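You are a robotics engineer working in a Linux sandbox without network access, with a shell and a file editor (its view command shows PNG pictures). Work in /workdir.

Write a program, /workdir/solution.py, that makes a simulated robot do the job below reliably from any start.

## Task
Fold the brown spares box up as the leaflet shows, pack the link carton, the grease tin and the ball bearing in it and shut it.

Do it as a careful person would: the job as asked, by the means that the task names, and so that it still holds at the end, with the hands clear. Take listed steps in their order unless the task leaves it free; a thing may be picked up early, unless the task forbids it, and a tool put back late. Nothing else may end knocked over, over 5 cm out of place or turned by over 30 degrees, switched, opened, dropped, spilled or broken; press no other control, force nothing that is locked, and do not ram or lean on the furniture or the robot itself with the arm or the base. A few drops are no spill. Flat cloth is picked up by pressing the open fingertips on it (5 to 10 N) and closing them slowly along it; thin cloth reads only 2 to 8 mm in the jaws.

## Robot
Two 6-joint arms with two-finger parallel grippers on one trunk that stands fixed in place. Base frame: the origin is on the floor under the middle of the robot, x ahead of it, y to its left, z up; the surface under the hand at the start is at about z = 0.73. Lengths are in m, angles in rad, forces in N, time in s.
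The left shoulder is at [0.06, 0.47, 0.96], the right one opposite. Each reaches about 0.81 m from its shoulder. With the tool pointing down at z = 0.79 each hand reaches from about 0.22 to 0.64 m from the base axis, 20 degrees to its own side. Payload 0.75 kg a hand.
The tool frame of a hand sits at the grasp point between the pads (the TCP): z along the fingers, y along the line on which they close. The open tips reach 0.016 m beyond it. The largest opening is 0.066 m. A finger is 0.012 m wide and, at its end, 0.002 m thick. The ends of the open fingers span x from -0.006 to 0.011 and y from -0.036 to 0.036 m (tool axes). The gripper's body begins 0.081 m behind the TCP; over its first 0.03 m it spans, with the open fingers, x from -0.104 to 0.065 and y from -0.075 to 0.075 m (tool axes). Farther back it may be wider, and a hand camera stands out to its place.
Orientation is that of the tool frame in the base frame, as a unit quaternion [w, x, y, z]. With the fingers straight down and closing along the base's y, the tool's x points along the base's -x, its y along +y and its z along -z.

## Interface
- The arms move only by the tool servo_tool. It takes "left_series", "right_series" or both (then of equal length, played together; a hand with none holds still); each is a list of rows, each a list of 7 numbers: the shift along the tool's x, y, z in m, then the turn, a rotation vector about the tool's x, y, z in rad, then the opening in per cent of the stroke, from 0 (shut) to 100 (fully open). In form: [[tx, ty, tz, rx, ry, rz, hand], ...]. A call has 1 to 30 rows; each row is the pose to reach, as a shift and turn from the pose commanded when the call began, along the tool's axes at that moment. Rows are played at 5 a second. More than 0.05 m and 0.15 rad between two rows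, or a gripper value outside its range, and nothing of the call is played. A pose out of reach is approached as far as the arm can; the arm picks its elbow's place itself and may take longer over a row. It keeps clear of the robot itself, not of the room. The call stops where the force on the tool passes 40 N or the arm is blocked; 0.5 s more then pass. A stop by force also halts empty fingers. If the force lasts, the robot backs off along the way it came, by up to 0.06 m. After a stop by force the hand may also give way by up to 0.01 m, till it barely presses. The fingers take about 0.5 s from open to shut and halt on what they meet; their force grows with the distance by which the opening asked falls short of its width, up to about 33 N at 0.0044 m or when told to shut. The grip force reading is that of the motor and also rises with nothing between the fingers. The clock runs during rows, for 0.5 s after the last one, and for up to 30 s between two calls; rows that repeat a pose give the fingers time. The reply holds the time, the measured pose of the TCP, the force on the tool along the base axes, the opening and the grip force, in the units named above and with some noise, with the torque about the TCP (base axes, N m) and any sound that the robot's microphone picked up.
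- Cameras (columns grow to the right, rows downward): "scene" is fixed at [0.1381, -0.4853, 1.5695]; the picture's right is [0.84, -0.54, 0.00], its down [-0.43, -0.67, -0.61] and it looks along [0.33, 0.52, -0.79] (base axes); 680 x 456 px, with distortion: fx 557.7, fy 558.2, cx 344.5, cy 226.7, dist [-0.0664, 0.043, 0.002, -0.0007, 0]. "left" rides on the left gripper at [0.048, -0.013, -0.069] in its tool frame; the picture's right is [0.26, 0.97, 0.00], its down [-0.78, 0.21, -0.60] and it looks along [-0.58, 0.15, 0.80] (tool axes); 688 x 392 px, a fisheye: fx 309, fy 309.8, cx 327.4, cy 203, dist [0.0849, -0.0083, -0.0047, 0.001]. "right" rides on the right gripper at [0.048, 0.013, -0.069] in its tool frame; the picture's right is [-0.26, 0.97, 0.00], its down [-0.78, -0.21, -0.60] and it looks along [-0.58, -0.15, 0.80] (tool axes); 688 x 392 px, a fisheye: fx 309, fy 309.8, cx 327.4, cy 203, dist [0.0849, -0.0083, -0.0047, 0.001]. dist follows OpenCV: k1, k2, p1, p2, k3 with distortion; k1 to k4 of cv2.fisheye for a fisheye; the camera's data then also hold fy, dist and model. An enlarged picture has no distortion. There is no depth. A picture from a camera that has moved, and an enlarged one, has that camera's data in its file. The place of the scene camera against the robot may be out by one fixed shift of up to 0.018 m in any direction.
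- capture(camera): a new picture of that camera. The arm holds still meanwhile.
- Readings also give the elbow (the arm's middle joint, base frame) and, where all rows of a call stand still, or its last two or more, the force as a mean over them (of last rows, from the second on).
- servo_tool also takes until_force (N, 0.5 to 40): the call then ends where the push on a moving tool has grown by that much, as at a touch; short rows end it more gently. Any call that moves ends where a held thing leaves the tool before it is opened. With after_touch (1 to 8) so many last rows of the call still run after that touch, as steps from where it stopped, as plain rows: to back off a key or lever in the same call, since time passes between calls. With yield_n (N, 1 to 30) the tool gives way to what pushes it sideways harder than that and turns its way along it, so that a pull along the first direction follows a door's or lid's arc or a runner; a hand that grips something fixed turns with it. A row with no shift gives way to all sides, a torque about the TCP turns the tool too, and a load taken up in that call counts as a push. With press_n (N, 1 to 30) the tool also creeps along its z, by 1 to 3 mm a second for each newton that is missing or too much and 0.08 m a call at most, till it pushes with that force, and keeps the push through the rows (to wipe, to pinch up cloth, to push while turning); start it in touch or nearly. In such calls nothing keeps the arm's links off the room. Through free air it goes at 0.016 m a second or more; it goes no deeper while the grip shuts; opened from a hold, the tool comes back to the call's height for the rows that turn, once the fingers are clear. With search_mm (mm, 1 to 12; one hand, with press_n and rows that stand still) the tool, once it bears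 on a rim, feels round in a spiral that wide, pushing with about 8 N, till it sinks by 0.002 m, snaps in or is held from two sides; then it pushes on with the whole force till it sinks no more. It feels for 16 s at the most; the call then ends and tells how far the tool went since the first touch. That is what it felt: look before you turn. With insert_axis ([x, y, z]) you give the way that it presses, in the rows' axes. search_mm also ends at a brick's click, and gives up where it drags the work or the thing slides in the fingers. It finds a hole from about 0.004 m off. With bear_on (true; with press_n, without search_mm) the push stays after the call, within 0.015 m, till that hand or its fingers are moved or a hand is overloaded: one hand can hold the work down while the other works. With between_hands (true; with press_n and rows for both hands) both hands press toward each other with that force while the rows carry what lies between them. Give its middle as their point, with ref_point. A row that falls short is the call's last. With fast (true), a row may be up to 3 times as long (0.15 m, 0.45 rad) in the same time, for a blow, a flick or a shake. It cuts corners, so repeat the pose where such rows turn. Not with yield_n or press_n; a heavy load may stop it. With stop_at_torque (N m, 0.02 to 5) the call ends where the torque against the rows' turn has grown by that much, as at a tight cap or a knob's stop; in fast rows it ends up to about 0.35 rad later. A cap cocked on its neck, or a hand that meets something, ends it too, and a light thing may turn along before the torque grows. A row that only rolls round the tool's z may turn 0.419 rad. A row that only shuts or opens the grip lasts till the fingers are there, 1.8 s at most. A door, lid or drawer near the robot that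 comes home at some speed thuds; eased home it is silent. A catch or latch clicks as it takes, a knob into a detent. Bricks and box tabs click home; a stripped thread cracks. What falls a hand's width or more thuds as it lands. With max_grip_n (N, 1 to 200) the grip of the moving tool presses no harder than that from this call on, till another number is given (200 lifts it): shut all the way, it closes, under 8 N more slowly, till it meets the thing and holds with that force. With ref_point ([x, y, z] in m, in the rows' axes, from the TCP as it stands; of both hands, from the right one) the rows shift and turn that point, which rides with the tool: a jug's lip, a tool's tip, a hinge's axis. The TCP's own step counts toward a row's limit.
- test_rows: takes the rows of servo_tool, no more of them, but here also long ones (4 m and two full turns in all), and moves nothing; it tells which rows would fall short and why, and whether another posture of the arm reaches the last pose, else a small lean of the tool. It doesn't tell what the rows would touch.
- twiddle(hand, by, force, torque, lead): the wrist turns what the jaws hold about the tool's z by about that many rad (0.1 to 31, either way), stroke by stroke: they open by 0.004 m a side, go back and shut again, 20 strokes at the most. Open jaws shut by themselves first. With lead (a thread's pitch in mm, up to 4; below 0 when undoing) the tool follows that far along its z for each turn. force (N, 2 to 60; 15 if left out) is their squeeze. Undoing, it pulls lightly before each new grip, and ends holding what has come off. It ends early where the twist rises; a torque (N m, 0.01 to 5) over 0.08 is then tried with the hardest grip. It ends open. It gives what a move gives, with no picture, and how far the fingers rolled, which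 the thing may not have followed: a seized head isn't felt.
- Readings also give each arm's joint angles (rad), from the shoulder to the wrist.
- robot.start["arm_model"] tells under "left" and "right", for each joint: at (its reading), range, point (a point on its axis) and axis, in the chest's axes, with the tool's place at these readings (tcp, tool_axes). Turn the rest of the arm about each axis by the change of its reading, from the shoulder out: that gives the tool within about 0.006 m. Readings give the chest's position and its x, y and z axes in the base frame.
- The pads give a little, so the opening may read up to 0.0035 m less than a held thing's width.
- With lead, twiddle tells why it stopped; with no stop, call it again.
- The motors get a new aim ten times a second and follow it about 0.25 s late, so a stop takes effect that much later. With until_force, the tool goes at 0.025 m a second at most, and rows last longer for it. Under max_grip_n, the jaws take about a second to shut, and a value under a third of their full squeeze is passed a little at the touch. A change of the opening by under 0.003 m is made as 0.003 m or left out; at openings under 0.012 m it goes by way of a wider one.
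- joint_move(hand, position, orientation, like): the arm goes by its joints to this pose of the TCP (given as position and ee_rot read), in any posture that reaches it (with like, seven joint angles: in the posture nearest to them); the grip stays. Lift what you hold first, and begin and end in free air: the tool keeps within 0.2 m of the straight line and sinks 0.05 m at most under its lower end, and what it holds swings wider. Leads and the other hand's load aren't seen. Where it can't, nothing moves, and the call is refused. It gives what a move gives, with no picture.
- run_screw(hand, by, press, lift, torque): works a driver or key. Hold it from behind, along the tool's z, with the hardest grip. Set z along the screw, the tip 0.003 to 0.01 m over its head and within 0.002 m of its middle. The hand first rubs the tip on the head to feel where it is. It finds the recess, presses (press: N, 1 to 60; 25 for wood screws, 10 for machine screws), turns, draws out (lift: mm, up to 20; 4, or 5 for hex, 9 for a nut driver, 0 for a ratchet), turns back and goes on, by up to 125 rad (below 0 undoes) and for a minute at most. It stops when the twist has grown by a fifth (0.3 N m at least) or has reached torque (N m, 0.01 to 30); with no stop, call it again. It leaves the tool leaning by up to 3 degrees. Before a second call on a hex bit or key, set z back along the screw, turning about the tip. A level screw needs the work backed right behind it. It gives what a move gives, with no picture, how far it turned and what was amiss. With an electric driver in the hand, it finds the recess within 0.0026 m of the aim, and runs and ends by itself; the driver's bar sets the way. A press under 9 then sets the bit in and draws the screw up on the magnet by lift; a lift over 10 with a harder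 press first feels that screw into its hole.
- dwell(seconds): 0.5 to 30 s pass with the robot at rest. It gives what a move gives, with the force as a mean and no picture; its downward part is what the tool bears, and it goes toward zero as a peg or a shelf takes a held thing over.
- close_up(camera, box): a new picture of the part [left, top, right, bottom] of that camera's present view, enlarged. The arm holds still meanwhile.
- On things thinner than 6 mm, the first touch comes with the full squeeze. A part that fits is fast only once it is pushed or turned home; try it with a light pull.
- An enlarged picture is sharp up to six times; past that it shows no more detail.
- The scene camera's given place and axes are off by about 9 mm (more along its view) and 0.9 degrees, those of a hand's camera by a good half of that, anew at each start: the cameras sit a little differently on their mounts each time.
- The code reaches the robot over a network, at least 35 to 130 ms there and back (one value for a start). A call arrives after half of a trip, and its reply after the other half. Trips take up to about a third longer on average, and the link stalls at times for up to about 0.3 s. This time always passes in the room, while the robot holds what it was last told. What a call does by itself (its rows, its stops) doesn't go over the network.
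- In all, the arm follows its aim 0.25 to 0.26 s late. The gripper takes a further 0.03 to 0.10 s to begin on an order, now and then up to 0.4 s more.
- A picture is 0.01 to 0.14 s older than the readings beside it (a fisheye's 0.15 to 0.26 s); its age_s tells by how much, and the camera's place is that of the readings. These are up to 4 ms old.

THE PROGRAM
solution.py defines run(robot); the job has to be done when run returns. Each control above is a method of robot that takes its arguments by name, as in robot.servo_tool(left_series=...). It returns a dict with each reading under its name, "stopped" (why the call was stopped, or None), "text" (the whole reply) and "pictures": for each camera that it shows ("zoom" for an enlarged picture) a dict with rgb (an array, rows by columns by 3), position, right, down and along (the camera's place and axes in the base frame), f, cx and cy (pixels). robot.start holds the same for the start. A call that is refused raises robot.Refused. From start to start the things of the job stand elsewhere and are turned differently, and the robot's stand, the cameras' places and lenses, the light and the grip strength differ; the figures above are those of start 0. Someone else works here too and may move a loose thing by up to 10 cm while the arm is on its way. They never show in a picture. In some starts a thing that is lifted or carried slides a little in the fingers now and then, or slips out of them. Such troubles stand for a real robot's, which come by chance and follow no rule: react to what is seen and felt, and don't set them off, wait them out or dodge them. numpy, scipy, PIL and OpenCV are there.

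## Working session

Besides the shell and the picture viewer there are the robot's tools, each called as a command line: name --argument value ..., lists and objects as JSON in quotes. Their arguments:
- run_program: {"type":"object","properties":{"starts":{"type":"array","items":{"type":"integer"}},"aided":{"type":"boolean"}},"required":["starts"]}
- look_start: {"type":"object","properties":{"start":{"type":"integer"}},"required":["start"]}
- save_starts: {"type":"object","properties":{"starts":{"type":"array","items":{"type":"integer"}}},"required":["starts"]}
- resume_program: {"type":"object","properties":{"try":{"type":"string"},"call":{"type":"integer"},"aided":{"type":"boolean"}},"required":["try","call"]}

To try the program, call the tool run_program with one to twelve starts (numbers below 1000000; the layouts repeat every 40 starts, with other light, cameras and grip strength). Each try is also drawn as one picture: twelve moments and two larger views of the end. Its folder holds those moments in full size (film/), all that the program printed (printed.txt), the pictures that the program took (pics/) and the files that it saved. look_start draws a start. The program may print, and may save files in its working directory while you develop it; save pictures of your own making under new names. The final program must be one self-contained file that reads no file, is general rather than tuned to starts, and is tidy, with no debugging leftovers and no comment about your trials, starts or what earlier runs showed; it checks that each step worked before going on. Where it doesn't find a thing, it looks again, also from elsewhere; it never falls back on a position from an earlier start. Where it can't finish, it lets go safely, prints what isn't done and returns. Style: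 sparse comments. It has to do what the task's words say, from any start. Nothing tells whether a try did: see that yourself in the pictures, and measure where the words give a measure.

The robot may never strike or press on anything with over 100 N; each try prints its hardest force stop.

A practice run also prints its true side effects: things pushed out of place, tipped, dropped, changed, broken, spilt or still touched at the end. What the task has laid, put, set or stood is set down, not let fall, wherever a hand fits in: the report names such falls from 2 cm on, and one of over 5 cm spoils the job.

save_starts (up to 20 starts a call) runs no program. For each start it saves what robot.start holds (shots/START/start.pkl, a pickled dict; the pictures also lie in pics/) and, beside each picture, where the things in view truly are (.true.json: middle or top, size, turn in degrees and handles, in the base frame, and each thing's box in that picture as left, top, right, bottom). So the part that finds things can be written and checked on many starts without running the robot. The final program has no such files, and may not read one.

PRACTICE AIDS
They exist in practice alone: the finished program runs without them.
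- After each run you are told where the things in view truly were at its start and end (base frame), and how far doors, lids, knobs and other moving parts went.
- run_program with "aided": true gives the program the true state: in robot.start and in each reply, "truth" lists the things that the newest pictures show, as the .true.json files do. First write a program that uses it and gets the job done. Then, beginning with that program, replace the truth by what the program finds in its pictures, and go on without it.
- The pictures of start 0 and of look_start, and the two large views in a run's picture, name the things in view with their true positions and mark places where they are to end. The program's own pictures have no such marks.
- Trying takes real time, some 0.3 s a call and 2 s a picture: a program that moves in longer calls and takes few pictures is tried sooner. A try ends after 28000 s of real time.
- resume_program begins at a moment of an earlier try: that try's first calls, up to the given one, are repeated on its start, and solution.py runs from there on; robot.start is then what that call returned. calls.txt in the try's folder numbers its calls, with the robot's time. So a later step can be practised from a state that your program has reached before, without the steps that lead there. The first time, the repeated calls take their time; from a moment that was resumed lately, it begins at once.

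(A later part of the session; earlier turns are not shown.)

```bash
cd /workdir/dev; cat pack.py job.py lid.py
```

```text
def radius(name):
    return np.hypot(*THINGS[name]['size']) / 2 if name == CARTON else THINGS[name]['size'][0] / 2


def off_segment(p, a, b):
    t = np.clip((p - a) @ (b - a) / max((b - a) @ (b - a), 1e-9), 0, 1)
    return np.linalg.norm(p - a - np.multiply.outer(t, b - a), axis=-1)


def plan_rake(places, card, near, right):
    """The fewest straight slides, past the card and one another, that leave the things clear of the box's way and in easy reach."""
    names, r = list(places), [radius(n) for n in places]
    far, row = min(0.575, near + 0.29), max(right + 0.034, -0.24)
    xs = np.linspace(max(near + 0.045, 0.3), far - 0.012, 5)
    spots = np.array([*places.values(), *[(x, row) for x in xs], *[(x, y) for x in xs[::2] for y in (-0.14, -0.07)], (far + 0.06, row)])

    def stowed(state):
        P = spots[list(state)]
        return all(P[i, 1] < max(row + 0.01, -0.205) and 0.275 < P[i, 0] < far and
                   all(np.linalg.norm(P[i] - P[j]) > r[i] + r[j] + 0.012 for j in range(i)) for i in range(len(P)))

    def passes(a, b, points, room):
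        return off_segment(points, spots[a], spots[b]).min() >= min(room + 0.012, np.linalg.norm(points - spots[a], axis=1).min() - 0.002)

    queue, seen = [(0.0, tuple(range(len(names))), ())], set()
    while queue:
        cost, state, moves = heapq.heappop(queue)
        if state in seen:
            continue
        seen.add(state)
        if stowed(state):
            return [(names[i], spots[b]) for i, b in moves]
        for i, a in enumerate(state):
            for b in range(len(names), len(spots)):
                after = state[:i] + (b,) + state[i + 1:]
                if after not in seen and passes(a, b, card, r[i]) and all(passes(a, b, spots[[c]], r[i] + r[j]) for j, c in enumerate(state) if j != i):
                    heapq.heappush(queue, (cost + 0.3 + np.linalg.norm(spots[a] - spots[b]), after, moves + ((i, b),)))
    return None


OVERVIEWS = [((0.47, -0.2), (-0.06, -0.18, 0.29)), ((0.46, -0.24), (-0.18, -0.04, 0.28)), ((0.45, -0.08), (-0.12, -0.14, 0.26))]


class Packer(Eyes):
    def fingers_at(self, p, height, R):
        return frame(R, [*p[:2], TABLE + height] - fingertip(R, 0, 0))

    def overview(self, i):
        target, offset = OVERVIEWS[i]
        self.travel('right', watch_pose(self.arms['right'], np.r_[target, TABLE + HEIGHT], offset), STROKE)
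        return self.hand_picture('right')

    def hover(self, name, stance_for):
        """Brings the open fingers over a thing, and follows it if it is no longer where it was seen."""
        for _ in range(4):
            T = self.things[name]
            self.travel('right', self.fingers_at(T[:3, 3], HEIGHT + 0.035, stance_for(T)), STROKE, 0.085)
            self.refind(name)
            if np.linalg.norm(self.things[name][:2, 3] - T[:2, 3]) < 0.01:
                return self.things[name][:2, 3], stance_for(self.things[name])
        raise Trouble(f'the {name} does not lie still')

    def rake(self, name, goal):
        """Slides a thing over the table under two fingertips."""
        def tilted(T):
            close = np.cross(self.arms['right'].chain.shoulder - T[:3, 3], UP)
            return stance(close, max(self.least_tilt('right', p + UP * HEIGHT, close) for p in (T[:3, 3], np.r_[goal, TABLE])))

        planned = self.things[name][:2, 3]
        start, R = self.hover(name, tilted)
        if np.linalg.norm(start - planned) > 0.012:
            return
        C = self.press('right', self.fingers_at(start, HEIGHT, R), 5, 0.028)
        self.shove('right', frame(p=np.r_[goal - start, 0]) @ C, 6)
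        self.lift_off('right')

    def stow(self):
        """Slides the three things out of the box's way and into easy reach."""
        for _ in range(9):
            self.find_things()
            card = apply(self.box, edge_points(self.angles, UP)[0])[:, :2]
            plan = plan_rake({n: T[:2, 3] for n, T in self.things.items()}, card, *self.edges)
            if not plan:
                break
            self.note(f'rake {plan[0][0]} {self.things[plan[0][0]][:2, 3].round(3)} {plan[0][1].round(2)}')
            self.rake(*plan[0])
        self.park('right')

    def grasp(self, name):
        arm = self.arms['right']
        p, R = self.hover(name, lambda T: stance(T[:3, 1] * np.sign(T[:3, 1] @ [-0.5, 0.87, 0]) if name == CARTON else AY, 12))
        self.settle('right', self.fingers_at(p, HEIGHT + 0.008, R))
        self.move('right', self.fingers_at(p, 0.002, R), step=0.008, hold=1)
        self.move('right', arm.goal, gap=0, hold=6, max_grip_n=THINGS[name]['grip'])
        return abs(arm.gap - THINGS[name]['size'][1]) < 0.005

    def put_in(self, name):
        spot, R = THINGS[name]['spot'], stance(AY, 12)
        start = self.arms['right'].goal
        self.move('right', frame(p=UP * 0.08) @ start, self.at([*spot, 82], R), step=0.015, turn=0.07, carrying=True)
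        self.move('right', self.at([*spot, 28], R), step=0.012, carrying=True)
        self.move('right', self.at([*spot, 4], R), step=0.006, hold=1, carrying=True)
        self.move('right', self.arms['right'].goal, gap=THINGS[name]['size'][1] + 0.009, hold=2, max_grip_n=200)
        self.move('right', self.at([*spot, 82], R), step=0.02)
CREASE = 0.0016


class Job(Packer):
    def fold_up(self, name, along, R, gap, top, wait=0):
        """Over-bends a panel that already stands off the table. CREASE is a crease's torque per degree of the bend."""
        _, hinge, axis, outline, _ = PANELS[name]
        out = np.array([-axis[1], axis[0]])
        width = np.max((np.array(outline) - hinge) @ out)
        k, now = int(np.sign(R[:2, 1] @ out)), self.angles[name]

        def row(a, extra=0.7):
            spot = hinge + np.abs(axis) * along + out * (width - min(10 / np.sin(np.radians(min(a, 90))), 22))
            load = min(CREASE * a, 0.0034 * (a - now)) * 1000 / (width - 5) + extra * np.clip(a - 135, 0, 14)
            push = panel_frames({name: a})[name][:3, 2] * max(load, 0)
            return self.against(name, {name: a}, spot, R, k, gap, level=a < 90), gap, self.force(push)

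        self.travel('left', frame(p=self.force([*out * 0.014, 0])) @ row(now)[0], gap)
        self.work('left', [row(a) for a in np.linspace(now, min(top, 110), 7)], step=0.01)
        self.work('left', [row(a) for a in np.linspace(min(top, 120), top, 4)], step=0.008, hold=1)
        if wait:
            self.take(self.robot.dwell(seconds=wait))
        self.peek('top', 'left', k, 0.35, (0, 0 if name[0] == 's' else 240, 20))
        self.work('left', [row(a, 0) for a in np.linspace(top - 20, top - 55, 3)] + [(row(top - 85)[0], gap, None)], step=0.014)

    def nudge(self, name):
        """Pushes a side that has sagged outward back upright."""
        s = 1 if name[-1] == '+' else -1

        def row(a, load):
            return self.against(name, {name: a}, (s * 120, 20), stance(AX, 30 if s > 0 else 15, 2 * s), s, 0.04), 0.04, self.force([-s * load, 0, 0])

        clear = row(self.angles[name] - 16, 0)
        self.travel('left', clear[0], 0.04)
        self.work('left', [row(91, 2)], step=0.008, hold=3)
        self.work('left', [clear], step=0.008)

    def fold_ear(self, hand, name, top=140):
        """A pad pushes the ear in near the floor, where it hardly leans on the side; then the shut fingers over-bend it."""
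        s, end = (1 if name[-1] == '+' else -1), (1 if name[0] == 'b' else -1)
        sense = int(ACROSS[hand][0])

        def row(a, load=1.0):
            angles = {**self.angles, name: a}
            late = np.clip((a - 40) / 50, 0, 1)
            R = stance(ACROSS[hand], 25 if hand == 'left' else 40, -sense * (2 + 14 * late * (s > 0)))
            gap = 0.03 * np.clip((115 - a) / 30, 0, 1)
            spot = (s * (95 + 10 * late), end * (127 - 4 * late))
            T = self.against(name, angles, spot, R, s * sense * (a < 85), gap, level=True)
            return T, gap, self.force(panel_frames(angles)[name][:3, 2] * load * np.clip((a - now) / 50, 0, 1.5))

        now = self.angles.get(name, 0)
        self.travel(hand, frame(p=self.force([s * 0.012, 0, 0])) @ row(now)[0], 0.03)
        self.work(hand, [row(a) for a in np.linspace(now, top, 12)], step=0.012, hold=2)
        self.peek('top', hand)
        self.work(hand, [(row(a, 0)[0], 0.0, None) for a in (115, 90)], step=0.016)
        self.move(hand, frame(p=self.force([0, end * 0.02, 0])) @ self.arms[hand].goal)

    def pinch_ear(self, name, tilt=25):
        """One finger takes the ear round till it can be squeezed flat against its side."""
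        s, R = (1 if name[-1] == "+" else -1), stance(AX, tilt)

        def row(a):
            gap = (9 + 46 * np.sin(np.radians(a))) / 1000
            return self.against(name, {**self.angles, name: a}, (s * 100, 128), R, -s, gap, level=True), gap, None

        first = row(self.angles[name] - 12)
        self.travel('left', first[0], first[1])
        self.work('left', [row(a) for a in (85, 105, 125, 145)], step=0.012)
        self.work('left', [(self.at([s * 78, 41, 20], R), 0.0, None)], step=0.008, hold=8, max_grip_n=10)
        self.peek('pinched', 'left', 0, 0.3, (0, 80, 30))
        self.work('left', [row(a) for a in (145, 120, 100, 80)], step=0.014, max_grip_n=200)

    def crease_inner(self, x=-28, tilt=0):
        """Bends the inner wall's two stiff creases while the front wall is held flat."""
        def row(bend, lean, gap, load):
            angles = dict(top=0.7 * bend, inner=0.3 * bend)
            T = self.against('inner', angles, (x, -179), stance(AY, tilt, -lean), -1, gap)
            return T, gap, self.force(panel_frames(angles)['inner'][:3, 2] * load)

        self.hold('left', (10, -108), stance(AX, 42), 25)
        edge = on_panel('inner', 0, -190, self.angles, 0) * 1000
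        R = stance(AY, tilt, -32)
        self.travel('right', self.at([x, edge[1] - 9, 12], R, -1, STROKE), STROKE)
        self.settle('right', self.at([x, edge[1] - 7, 2], R, -1, STROKE))
        under = self.at([x, edge[1] + 0.6 * edge[2], 2], R, -1, STROKE), STROKE, None
        path = [(30, 36, 0.06, 2), (45, 42, 0.045, 3), (60, 46, 0.03, 4), (80, 48, 0.018, 5), (100, 48, 0.015, 6), (120, 48, 0.015, 7), (135, 48, 0.015, 8)]
        self.work('right', [under] + [row(*p) for p in path], step=0.008, hold=2)
        self.peek('top', 'right', -1, 0.3, (0, -100, 30))
        self.work('right', [row(bend, 48, gap, 0) for bend, gap in ((110, 0.015), (80, 0.018), (55, 0.03))], step=0.012)

    def lift_front(self, x=-10, tilt=20, top=76):
        """Takes the upright inner wall between the fingers and pulls the front wall off the table by it."""
        bend, inner = self.angles['top'] + self.angles['inner'], self.angles['inner']

        def row(front, gap, load):
            slope = bend + front * (98 - bend) / top
            angles = dict(front=front, top=slope - front - inner, inner=inner)
            p = on_panel('inner', x, -170, angles) * 1000
            return self.at(p, stance(AY, tilt, slope - 90)), gap, self.force(panel_frames(angles)['front'][:3, 2] * load)

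        start = row(self.angles.get('front', 0), 0.03, 0)[0]
        self.travel('right', start @ frame(p=[0, 0, -0.035]), 0.03)
        self.work('right', [(start, 0.03, None)], step=0.012)
        self.work('right', [(start, 0.0, None)], hold=4, max_grip_n=20)
        self.work('right', [row(a, 0.0, 5) for a in np.linspace(10, top, 6)], step=0.008, hold=1)
        self.peek('lift', 'right', 0, 0.3, (0, -100, 30))
        self.work('right', [row(a, 0.0, 0) for a in (60, 38)], step=0.012)
        self.work('right', [row(38, 0.04, 0)], hold=1, max_grip_n=200)
        self.move('right', row(38, 0.04, 0)[0] @ frame(p=[0, 0, -0.04]))

    def roll_in(self, x=-25, tilt=25):
        """The upper finger leans the inner wall over, the lower one stands the front up behind it; then they squeeze."""
        def row(front, slope, lean, spare, load):
            bend = slope - front
            angles = dict(front=front, top=min(0.8 * bend, 92), inner=max(0.2 * bend, bend - 92))
            F, R = panel_frames(angles), stance(AY, tilt * (1 - lean / 48), -lean)
            tip = on_panel('inner', x, -178, angles, 0)
            wall = (apply(F['front'], [[x / 1000, y, 0] for y in np.linspace(-0.138, -0.09, 49)]) - tip) @ R
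            gap = np.clip(-wall[wall[:, 2] < max(wall[0, 2] + 1e-4, 0), 1].min() + spare / 1000, 0, STROKE)
            return self.against('inner', angles, (x, -178), R, 1, gap), gap, self.force(load)

        front, bend = self.angles['front'], self.angles['top'] + self.angles['inner']
        first = row(front, front + bend, 48, 30, (0, 0, 0))
        self.travel('right', frame(p=self.force([0, -0.012, 0])) @ first[0], first[1])
        self.work('right', [first, row(front + 10, 122, 48, 25, (0, 2, -1)), row(50, 140, 48, 15, (0, 2, -2)), row(54, 154, 48, 8, (0, 2, -3))], step=0.01)
        path = [(56, 157, 48, 0, (0, 3, -2)), (72, 159, 48, 0, (0, 4, -1)), (87, 163, 46, 0, (0, 5, 0)), (88, 178, 38, 0, (0, 4, -2)), (88, 195, 27, 0, (0, 4, -5)),
                (89, 215, 14, 0, (0, 3, -6)), (89, 238, 4, 0, (0, 3, -3)), (90, 258, 2, 0, (0, 3, 0)), (90, 270, 1, -2, (0, 3, 0))]
        for p in path:
            self.work('right', [row(*p)], step=0.008, hold=1)
            if p[1] in (163, 215, 270):
                self.peek(str(p[:2]), 'right', 1, 0.3, (0, -80, 40))
        low = self.tip('right', -1)
        for lean in (1, 5, 10, 15, 8, 0):
            T = self.at([low[0], -88, low[2]], stance(AY, tilt, -lean), -1, self.arms['right'].gap)
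            self.work('right', [(T, 0.0, None)], hold=2, turn=0.04)
        self.peek('sheared', 'right', 1, 0.3, (0, -80, 40))
        self.work('right', [(T, 0.025, None)], hold=2)
        self.move('right', T @ frame(p=[0, 0, -0.06]))

    def click_in(self):
        """Presses the rolled wall down over each tab."""
        for x in (-45, 45):
            self.press('right', self.at([x, -82.5, 53], stance(AY, 25)), 15, 0.0)
            self.lift_off('right')
class Lid(Job):
    def grip_front(self, x=-30):
        R = stance(AY, 35)
        self.travel('right', self.at([x, -83, 68], R), 0.035)
        self.settle('right', self.at([x, -83, 60], R))
        self.move('right', self.at([x, -83, 28], R), step=0.012, hold=1)
        self.move('right', self.arms['right'].goal, gap=0, hold=4, max_grip_n=20)
        self.holder = ('right', 4, inv(self.arms['right'].pose()) @ self.box)

    def lift_lid(self, top=56):
        """Takes the flap between the fingers and pulls the back wall and the lid off the table by it."""
        def row(rise, gap, load=0.0):
            flap = min(self.angles['flap'], 104 - rise)
            angles = dict(back=0.85 * rise, lid=0.15 * rise, flap=flap)
            p = on_panel('flap', 0, 322, angles) * 1000
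            return self.at(p, stance(AY, 10, 90 - rise - flap)), gap, self.force(panel_frames(angles)['lid'][:3, 2] * load)

        self.travel('left', row(0, 0.03)[0] @ frame(p=[0, 0, -0.035]), 0.03)
        self.work('left', [row(0, 0.03)], step=0.012, hold=1)
        self.work('left', [row(0, 0)], hold=4, max_grip_n=12)
        self.work('left', [row(a, 0, 1.5) for a in np.linspace(8, top, 6)], step=0.012, hold=2)
        self.peek('lifted', 'left', 0, 0.45, (0, 120, 60))
        self.work('left', [row(a, 0) for a in np.linspace(top - 10, 24, 3)], step=0.015)
        self.work('left', [row(22, 0.03)], hold=1, max_grip_n=200)
        self.move('left', self.arms['left'].goal @ frame(p=[0, 0, -0.04]))

    def lid_row(self, rise, load=1.5, gap=0.04):
        back = min(0.72 * rise, 90)
        angles = dict(back=back, lid=rise - back)
        R = stance(AX, np.interp(rise, (20, 50, 130, 165, 180), (60, 66, 60, 50, 43)))
        T = self.against('lid', angles, (0, np.interp(rise, (20, 60, 125, 150), (280, 262, 250, 228))), R, 0, gap)
        return T, gap, self.force(panel_frames(angles)['lid'][:3, 2] * load)

    def swing_lid(self):
        """Gets under the raised lid and carries it over, till it leans on the fingers above the box."""
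        first = self.lid_row(max(self.angles['back'] + self.angles['lid'], 16), 0)
        self.travel('left', frame(p=self.force([0, 0.05, 0])) @ first[0], 0.04)
        self.work('left', [first] + [self.lid_row(r) for r in (28, 38, 50, 60, 75, 90, 105, 122)], step=0.015, hold=1)
        self.peek('122', 'left', 0, 0.45, (0, 60, 60))
        self.release_front()
        self.move('left', self.lid_row(138), self.lid_row(152), step=0.01, hold=1)

    def release_front(self):
        self.holder = None
        self.move('right', self.arms['right'].goal, gap=0.03, hold=1, max_grip_n=200)
        clear = self.arms['right'].goal @ frame(p=[0, 0, -0.045])
        self.move('right', clear, frame(p=[0, -0.1, 0]) @ clear)

    def tuck(self):
        """One right finger keeps the lid down, the other bends the springy flap in; the left hand stands behind the box."""
        def tips(gape, flap):
            angles = dict(back=90, lid=90 - gape, flap=flap)
            return on_panel('lid', 0, 272, angles, 0) * 1000, on_panel('flap', 0, 321, angles, 0) * 1000

        def row(upper, lower, load=0.0, down=1.5):
            _, y, z = upper - lower
            gap = np.hypot(y, z) / 1000
            return self.at(lower, stance(AY, 0, -np.degrees(np.arctan2(z, y))), -1, gap), gap, self.force([0, load, -down])

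        def both(*path, **options):
            self.play({'right': [row(*tips(gape, flap), load) for gape, flap, load in path],
                       'left': [(stop, 0.05, self.force([0, -load, 0])) for _, _, load in path]}, step=0.005, turn=0.06, hold=1, **options)

        now = self.angles['flap']
        first = row(*tips(28, now - 10))
        self.travel('right', frame(p=UP * 0.02) @ first[0], first[1], 0.16)
        self.move('right', row(*tips(23, now)), step=0.008, hold=1)
        self.peek('engaged', 'right', 0, 0.3, (0, -20, 60))
        stop = self.against('back', dict(back=90), (0, 126), stance(AX, 48), 0, 0.05)
        self.move('left', frame(p=self.force([0, 0.02, 0.02])) @ self.arms['left'].goal, frame(p=self.force([0, 0.025, 0.045])) @ stop,
                  frame(p=self.force([0, 0.02, 0])) @ stop, gap=0.05)
        self.move('left', stop, step=0.008, hold=1)
        self.peek('behind', 'left', 0, 0.3, (0, -20, 60))
        load = 2.5
        both((21, 85, 1.5), (19, 100, 2), (18, 112, load))
        for _ in range(4):
            short = self.tip('left')[1] - self.tip('right', -1)[1] - (91.3 - tips(18, 112)[1][1])
            self.peek(f'short {short:.1f}', 'right', -1, 0.3, (0, -20, 60))
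            if short < 2:
                break
            load += min(0.5 * short, 2.5)
            both((18, 112, load))
        both((13, 108, load), (9.5, 104, load))
        self.peek('tuck', 'right', -1, 0.3, (0, -20, 60))
        rest = np.array([0, -86, 57])
        self.play({'right': [row(tips(gape, 90)[0], rest, 0, 3) for gape in (7, 0)], 'left': [(stop, None, None)] * 2}, step=0.005, turn=0.06, hold=2)
        self.peek('shut', 'right', 1, 0.3, (0, -20, 60))
```

```bash
cd /workdir/dev; cat main.py lab.py; cat ../mk.sh
```

```text
# Where the box stands for each stage so that both arms reach: y, how y changes with the box's x, and where on the card it is dragged.
PLACES = dict(prising=(0.16, 0.7, 40), sides=(0.15, -0.3, 40), front=(0.108, -0.75, 170), packing=(-0.035, -0.3, 175),
              lid=(-0.112, 0.9, 175), wings=(-0.12, -0.3, 175))
SIGNS = {'-': -1, '+': 1}


class Task(Lid):
    def survey(self, focus=0):
        """Takes the hands off the box and looks at it."""
        holding = self.holder[0] if self.holder else None
        self.park(*[h for h in HANDS if h != holding])
        self.let_go()
        self.look(focus)

    def insist(self, what, done, act, focus=0, tries=3):
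        """Repeats a step till the pictures show that it has worked."""
        for attempt in range(tries):
            if done():
                return
            self.note(f'{what} #{attempt}')
            try:
                act(attempt)
            except Trouble as trouble:
                self.note(f'TROUBLE {trouble}')
                self.back_off()
            self.survey(focus)
        if not done():
            raise Trouble(f'could not {what}')

    def back_off(self):
        holding = self.holder[0] if self.holder else None
        for hand in sorted(HANDS, key=lambda h: h == holding):
            arm = self.arms[hand]
            if arm.pose()[2, 3] < TABLE + 0.15:
                T = arm.pose()
                self.move(hand, T, gap=min(arm.gap + 0.012, STROKE), hold=2, max_grip_n=200)
                self.move(hand, T @ frame(p=[0, 0, -0.04]), step=0.012)
        self.holder = None

    def place(self, stage, within=0.008):
        y, slope, spot = PLACES[stage]
        x = max(0.39, self.edges[0] + 0.078)
        goal = planar(x, y + slope * (x - 0.39), 0)

        def there():
            off = inv(goal) @ self.box
            return abs(off[0, 3]) < 0.008 and abs(off[1, 3]) < within and abs(yaw_of(off)) < 3

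        self.insist('slide the box to its place', there, lambda _: self.drag(goal, (0, spot)), 140 * (y < 0), 4)

    def prise(self, name, *how):
        on_lid = PANELS[name][0] == 'lid'

        def act(_):
            self.place('lid' if on_lid else 'prising', 0.012)
            self.pry('left', *how)

        self.insist(f'raise the {name}', lambda: self.angles[name] + self.angles['top'] * (name == 'inner') > 12 + 6 * (name != 'inner'), act, 160 * on_lid, 4)

    def raise_panels(self):
        self.place('prising')
        self.prise('inner', AY, (0, -136.6), -AY, 53.4, 12, 44)
        for end, s in SIGNS.items():
            self.prise('side' + end, AX, (81.5 * s, 0), s * AX, 50.1)

    def fold_sides(self):
        for end, s in SIGNS.items():
            def act(attempt):
                self.hold('right', (-22 * s, -50), stance(-AX, 42), gap=STROKE)
                self.fold_up('side' + end, 20, stance(AX, 22 if s > 0 else 14, 8 * s), STROKE, 154 + 6 * attempt, 6)

            self.place('sides', 0.016)
            self.insist('fold a side up', lambda: self.angles['side' + end] > 84, act)

    def least(self, kind):
        return min(self.angles[kind + end] for end in SIGNS)

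    def fold_ears(self):
        def back(_):
            self.hold('right', (0, -56), stance(-AX, 43), 18)
            for name in ('bear-', 'bear+'):
                if self.angles[name] < 55:
                    self.fold_ear('left', name)

        def front(_):
            self.hold('left', (0, 28), stance(AX, 38), 18)
            for name in ('fear-', 'fear+'):
                if self.angles[name] < 55:
                    self.fold_ear('right', name)

        def upright(_):
            self.hold('right', (0, -40), stance(-AX, 38), 18)
            for name in ('side-', 'side+'):
                if self.angles[name] < 86:
                    self.nudge(name)

        self.place('sides', 0.016)
        self.insist('fold the back ears in', lambda: self.least('bear') > 55, back)
        self.place('front')
        self.insist('fold the front ears in', lambda: self.least('fear') > 55, front)
        self.insist('set the sides upright', lambda: self.least('side') > 86, upright)

    def fold_front(self):
        def lift(_):
            self.hold('left', (8, 20), stance(AX, 42), 25)
            self.lift_front()

        def roll(_):
            self.hold('left', (8, 20), stance(AX, 42), 25)
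            self.roll_in()
            self.click_in()

        self.insist('crease the inner wall', lambda: self.angles['top'] + self.angles['inner'] > 55, lambda _: self.crease_inner())
        self.place('front', 0.012)
        self.insist('raise the front wall', lambda: self.angles['front'] > 12, lift)
        self.insist('roll the inner wall in', lambda: min(self.angles[n] for n in ('front', 'top', 'inner')) > 82, roll, tries=1)

    def crease_ears(self):
        def pinch(_):
            self.grip_front()
            for name in ('bear-', 'bear+'):
                if self.angles[name] < 87:
                    self.pinch_ear(name)
            self.park('left')
            self.release_front()

        self.insist('crease the back ears', lambda: self.least('bear') > 87, pinch)

    def pack(self):
        self.stow()
        self.place('packing')
        for name in THINGS:
            self.find_things()
            if not self.grasp(name):
                raise Trouble(f'could not grasp the {name}')
            self.put_in(name)
        self.survey(120)

    def raise_lid_panels(self):
        self.place('lid')
        for end, s in SIGNS.items():
            self.prise('wing' + end, AX, (77 * s, 235), s * AX, 41.6, 0)
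        self.prise('flap', AY, (0, 300), AY, 40, 0)

    def fold_lid_panels(self):
        for end, s in (('+', 1), ('-', -1)):
            def act(attempt):
                self.hold('right', (-25 * s, 173), stance(AX, -22), 20, 0.03)
                self.fold_up('wing' + end, 254, stance(AX, 20 if s > 0 else 10, 7 * s), STROKE, 166 + 3 * attempt, 5)

            self.place('wings', 0.014)
            self.insist('fold a wing up', lambda: self.angles['wing' + end] > 95, act, 160)

        def flap(attempt):
            self.hold('right', (0, 170), stance(AX, -23), 20, 0.045)
            self.fold_up('flap', 0, stance(AY, 0, 20), 0.04, 120 + 8 * attempt)

        self.insist('fold the flap up', lambda: self.angles['flap'] > 52, flap, 160)

    def shut(self):
        def act(_):
            self.grip_front()
            self.lift_lid()
            self.look(160, ['left'])
            self.swing_lid()
            self.look(0, ['right'])
            self.tuck()
            self.lift_off('right')
            self.move('left', frame(p=self.force([0, 0.03, 0])) @ self.arms['left'].goal)

        self.insist('shut the lid', lambda: self.angles['back'] + self.angles['lid'] > 174, act, tries=1)

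    def begin(self):
        self.box = calibrate(self)
        self.angles = dict.fromkeys(PANELS, 0.0)
        self.edges = table_edges([self.overview(i) for i in (1, 0)])

    STEPS = ('begin', 'stow', 'raise_panels', 'fold_sides', 'fold_ears', 'fold_front', 'crease_ears', 'pack', 'raise_lid_panels', 'fold_lid_panels', 'shut')
import pickle, time, os, traceback
np.set_printoptions(suppress=True, linewidth=200)
NAMES = {'left side': 'side-', 'right side': 'side+', 'left front ear': 'fear-', 'right front ear': 'fear+', 'left back ear': 'bear-', 'right back ear': 'bear+',
         'front wall': 'front', 'wall top': 'top', 'inner wall': 'inner', 'back wall': 'back', 'lid': 'lid', 'lid flap': 'flap', 'left lid wing': 'wing-', 'right lid wing': 'wing+'}
PIVOTS = {'inner': (0, -143.3), 'top': (0, -136.6), 'front': (0, -86.6), 'back': (0, 86.6), 'lid': (0, 136.7), 'side+': (81.5, 0), 'side-': (-81.5, 0), 'fear+': (107.3, -83.2),
          'fear-': (-107.3, -83.2), 'bear+': (107.3, 83.2), 'bear-': (-107.3, 83.2), 'wing+': (76.8, 218.3), 'wing-': (-76.8, 218.3)}
LOG = open('log.txt', 'a', buffering=1)
def log(*a): print(*a, file=LOG)

class Spy:
    """Development wrapper: counts calls and keeps the truth."""
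    def __init__(self, robot):
        self._r, self.start, self.n, self.truth, self.fresh, self.file, self.t = robot, robot.start, 0, {}, {}, None, 0
        self.Refused = robot.Refused
        self._note(robot.start)
    def _note(self, r):
        for t in r.get('truth') or []: self.truth[t['name']] = self.fresh[t['name']] = t
        for k, pic in (r.get('pictures') or {}).items():
            self.file = f'v{self.n:04d}_{k}'
            if self.n: cv2.imwrite(self.file + '.png', pic['rgb'][:, :, ::-1]); pickle.dump({a: b for a, b in pic.items() if a != 'rgb'}, open(self.file + '.pkl', 'wb'))
        self.t = r.get('time', self.t)
    def __getattr__(self, name):
        def call(**kw):
            r = getattr(self._r, name)(**kw); self.n += 1; self._note(r)
            for line in r['text'].split('\n'):
                if line and not re.match(r'(taken|time|left_|right_|chest|.*joints allow|.*times; it has|.*picture|.*\.png)', line): log('  TEXT', self.n, line[:260])
            return r
        return call

class Lab(Task):
    trace = ''; aided = True; peeks = True; shown = {}
    def note(self, text): log(f'[{self.robot.n} {self.robot.t:.0f}s] {text}')
    def checkpoint(self, name):
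        d = {k: v for k, v in self.__dict__.items() if k not in ('robot', 'reply', 'arms', 'scene')}
        d['_arms'] = {h: {k: (v.__dict__ if k in ('chain', 'lens') else v) for k, v in a.__dict__.items()} for h, a in self.arms.items()}
        d['_scene'], d['_n'], d['_truth'] = self.scene.__dict__, self.robot.n, self.robot.truth
        pickle.dump(d, open(f'ck_{name}.pkl', 'wb')); self.note(f'=== checkpoint {name}')
    @classmethod
    def restore(cls, robot, path):
        d = pickle.load(open(path, 'rb')); g = cls.__new__(cls)
        def mk(c, dd):
            o = c.__new__(c); o.__dict__.update(dd); return o
        g.__dict__.update({k: v for k, v in d.items() if k[0] != '_'})
        g.robot, g.reply, g.scene = Spy(robot), robot.start, mk(Camera, d['_scene'])
        g.robot.n = d['_n']; g.robot.truth = {**d['_truth'], **g.robot.truth}
        g.arms = {h: mk(Arm, {k: mk(Chain, v) if k == 'chain' else mk(Camera, v) if k == 'lens' else v for k, v in a.items()}) for h, a in d['_arms'].items()}
        return g
    def read_truth(self):
        """True pose (refined from the pivots) and angles, from the freshest pictures."""
        fresh = {NAMES[n[17:]]: t for n, t in self.robot.fresh.items() if n[17:] in NAMES}
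        self.true_angles = A = {**getattr(self, 'true_angles', {}), **{n: t['now'] for n, t in fresh.items()}}
        b = self.robot.truth['brown spares box']; B = planar(*b['centre'][:2], b['yaw'])
        use = [n for n in fresh if n in PIVOTS]
        if len(use) > 4 and not b['tilt']:
            P = np.array([on_panel(n, *PIVOTS[n], A)[:2] for n in use]); Q = np.array([fresh[n]['pivot'][:2] for n in use])
            p, q = P - P.mean(0), Q - Q.mean(0); yaw = np.degrees(np.arctan2((p[:, 0] * q[:, 1] - p[:, 1] * q[:, 0]).sum(), (p * q).sum()))
            B = planar(*(Q.mean(0) - rot(UP, yaw)[:2, :2] @ P.mean(0)), yaw)
        return getattr(self, 'gauge', np.eye(4)) @ B, A, [n for n in NAMES.values() if n not in fresh], b
    def report(self, tag, B, A, missing, b):
        d = inv(self.box) @ B
        changed = {n: v for n, v in A.items() if abs(v - self.shown.get(n, 0)) > 1.5}; self.shown = {**self.shown, **changed}
        self.note(f"  {tag} | " + ' '.join(f'{n}={v:.0f}' for n, v in sorted(changed.items())) + ' ' + '?' * len(missing) + f" | off {d[0, 3] * 1000:.0f} {d[1, 3] * 1000:.0f} {yaw_of(d):.1f}"
                  + (f" z{b['centre'][2] * 1000 - 731:.0f} tilt{b['tilt']}" if b['tilt'] or b['centre'][2] > 0.7325 else ''))
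    def keep(self, kind, **kw):
        with open('views.pkl', 'ab') as f: pickle.dump(dict(kind=kind, n=self.robot.n, **kw), f)
    def hand_picture(self, hand):
        cam = super().hand_picture(hand); cam.meta = (self.robot.file, cam.T, self.arms[hand].mount, self.arms[hand].gap); return cam
    def begin(self):
        super().begin(); self.robot.fresh = {}
        self.scene_picture(apply(self.box, [0, 0.07, 0]), 0.5)
        self.gauge = self.box @ inv(self.read_truth()[0]); self.note(f'edges {np.round(self.edges, 3)} views {[(a, b, float(c)) for a, b, c in self.views[:-1] if c > 5 or b < 100]} gauge {(apply(self.gauge, self.box[:3, 3]) - self.box[:3, 3]).round(4) * 1000} {yaw_of(self.gauge):.2f}')
    def look(self, focus=0, hands=HANDS):
        self.robot.fresh = {}
        cams = self.watch(focus, hands)
        sc = self.scene_picture(apply(self.box, [0, focus / 1000, 0.02]), 0.5); file = self.robot.file
        for _ in range(2):
            missing = self.read_truth()[2]
            if missing: self.scene_picture(apply(self.box, on_panel(missing[0], *np.mean(PANELS[missing[0]][3], 0), self.true_angles)), 0.12)
        t = self.read_truth(); self.report(f'look ({t[0][0, 3]:.3f} {t[0][1, 3]:.3f} {yaw_of(t[0]):.0f})', *t)
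        self.keep('box', cams={**{h: c.meta for h, c in cams.items()}, 'scene': (file, sc.T)}, before=(self.box, dict(self.angles)), box=t[0], angles=dict(t[1]), missing=t[2], focus=focus,
                  hands={h: (a.pose(), a.gap) for h, a in self.arms.items()})
        self.box, self.angles = t[0], {**self.angles, **t[1]}
        if self.holder: self.holder = (*self.holder[:2], inv(self.arms[self.holder[0]].pose()) @ self.box)
    def peek(self, tag='', h=None, k=0, size=0.4, at=(0, 0, 30)):
        if not self.peeks: return
        self.robot.fresh = {}; self.scene_picture(apply(self.box, np.array(at) / 1000), size)
        self.report(f'peek {tag} ' + ('' if h is None else f"tip {self.tip(h, k).round(1)} F {self.arms[h].force} gap {self.arms[h].gap * 1000:.0f}"), *self.read_truth())
    def true_thing(self, n):
        if n not in self.robot.fresh: self.scene_picture(np.array(self.robot.truth[n]['centre']) if n in self.robot.truth else np.array([0.47, -0.2, 0.74]), 0.3)
        t = self.robot.truth[n]; return self.gauge @ planar(*t['centre'][:2], t['yaw'])
    def find_things(self, names=THINGS):
        self.robot.fresh = {}; cam = self.overview(0)
        self.things = {n: self.true_thing(n) for n in names}
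        self.keep('things', cam=cam.meta, things=dict(self.things), box=self.box, angles=dict(self.angles))
    def refind(self, name):
        self.robot.fresh = {}; cam = self.hand_picture('right'); old = self.things[name]
        self.things[name] = self.true_thing(name)
        if np.linalg.norm(old[:2, 3] - self.things[name][:2, 3]) > 0.004: self.note(f'MOVED {name} {old[:2, 3].round(3)} {self.things[name][:2, 3].round(3)}')
        self.keep('thing', cam=cam.meta, name=name, things=dict(self.things), box=self.box, angles=dict(self.angles))
    def play(self, paths, **kw):
        try: super().play(paths, **kw)
        finally:
            for h in paths:
                if h[0] in self.trace:
                    a = self.arms[h]; e = np.degrees(rotvec(a.goal[:3, :3].T @ a.pose()[:3, :3]))
                    f = lambda v: ','.join(f'{x:.1f}' for x in v)
                    log(f"     {self.robot.n}{h[0]} {f(self.tip(h, -1))} / {f(self.tip(h, 1))} g{a.gap * 1000:.1f}/{self.reply[h + '_grip_force']:.0f} F{','.join(f'{x:.0f}' for x in a.force)} d{','.join(f'{x:.0f}' for x in (a.pose() - a.goal)[:3, 3] * 1000)} r{f(e)}")
    def steps(self, first='begin', last='shut'):
        S = self.STEPS
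        for step in S[S.index(first):S.index(last) + 1]:
            try:
                if step != 'begin': self.checkpoint(step)
                getattr(self, step)()
            except (Trouble, self.robot.Refused) as e:
                self.note(f'FAILED {step}: {e}'); print('FAILED', step, e); return
            except Exception:
                traceback.print_exc(); return
        self.checkpoint('end'); print('done', self.robot.n, round(self.robot.t))
#!/bin/sh
cd /workdir; (for f in core model vision kin rig calib moves eyes pack job lid main "$@"; do cat dev/$f.py; echo; echo; done) > solution.py; python3 -m py_compile solution.py && echo built
```

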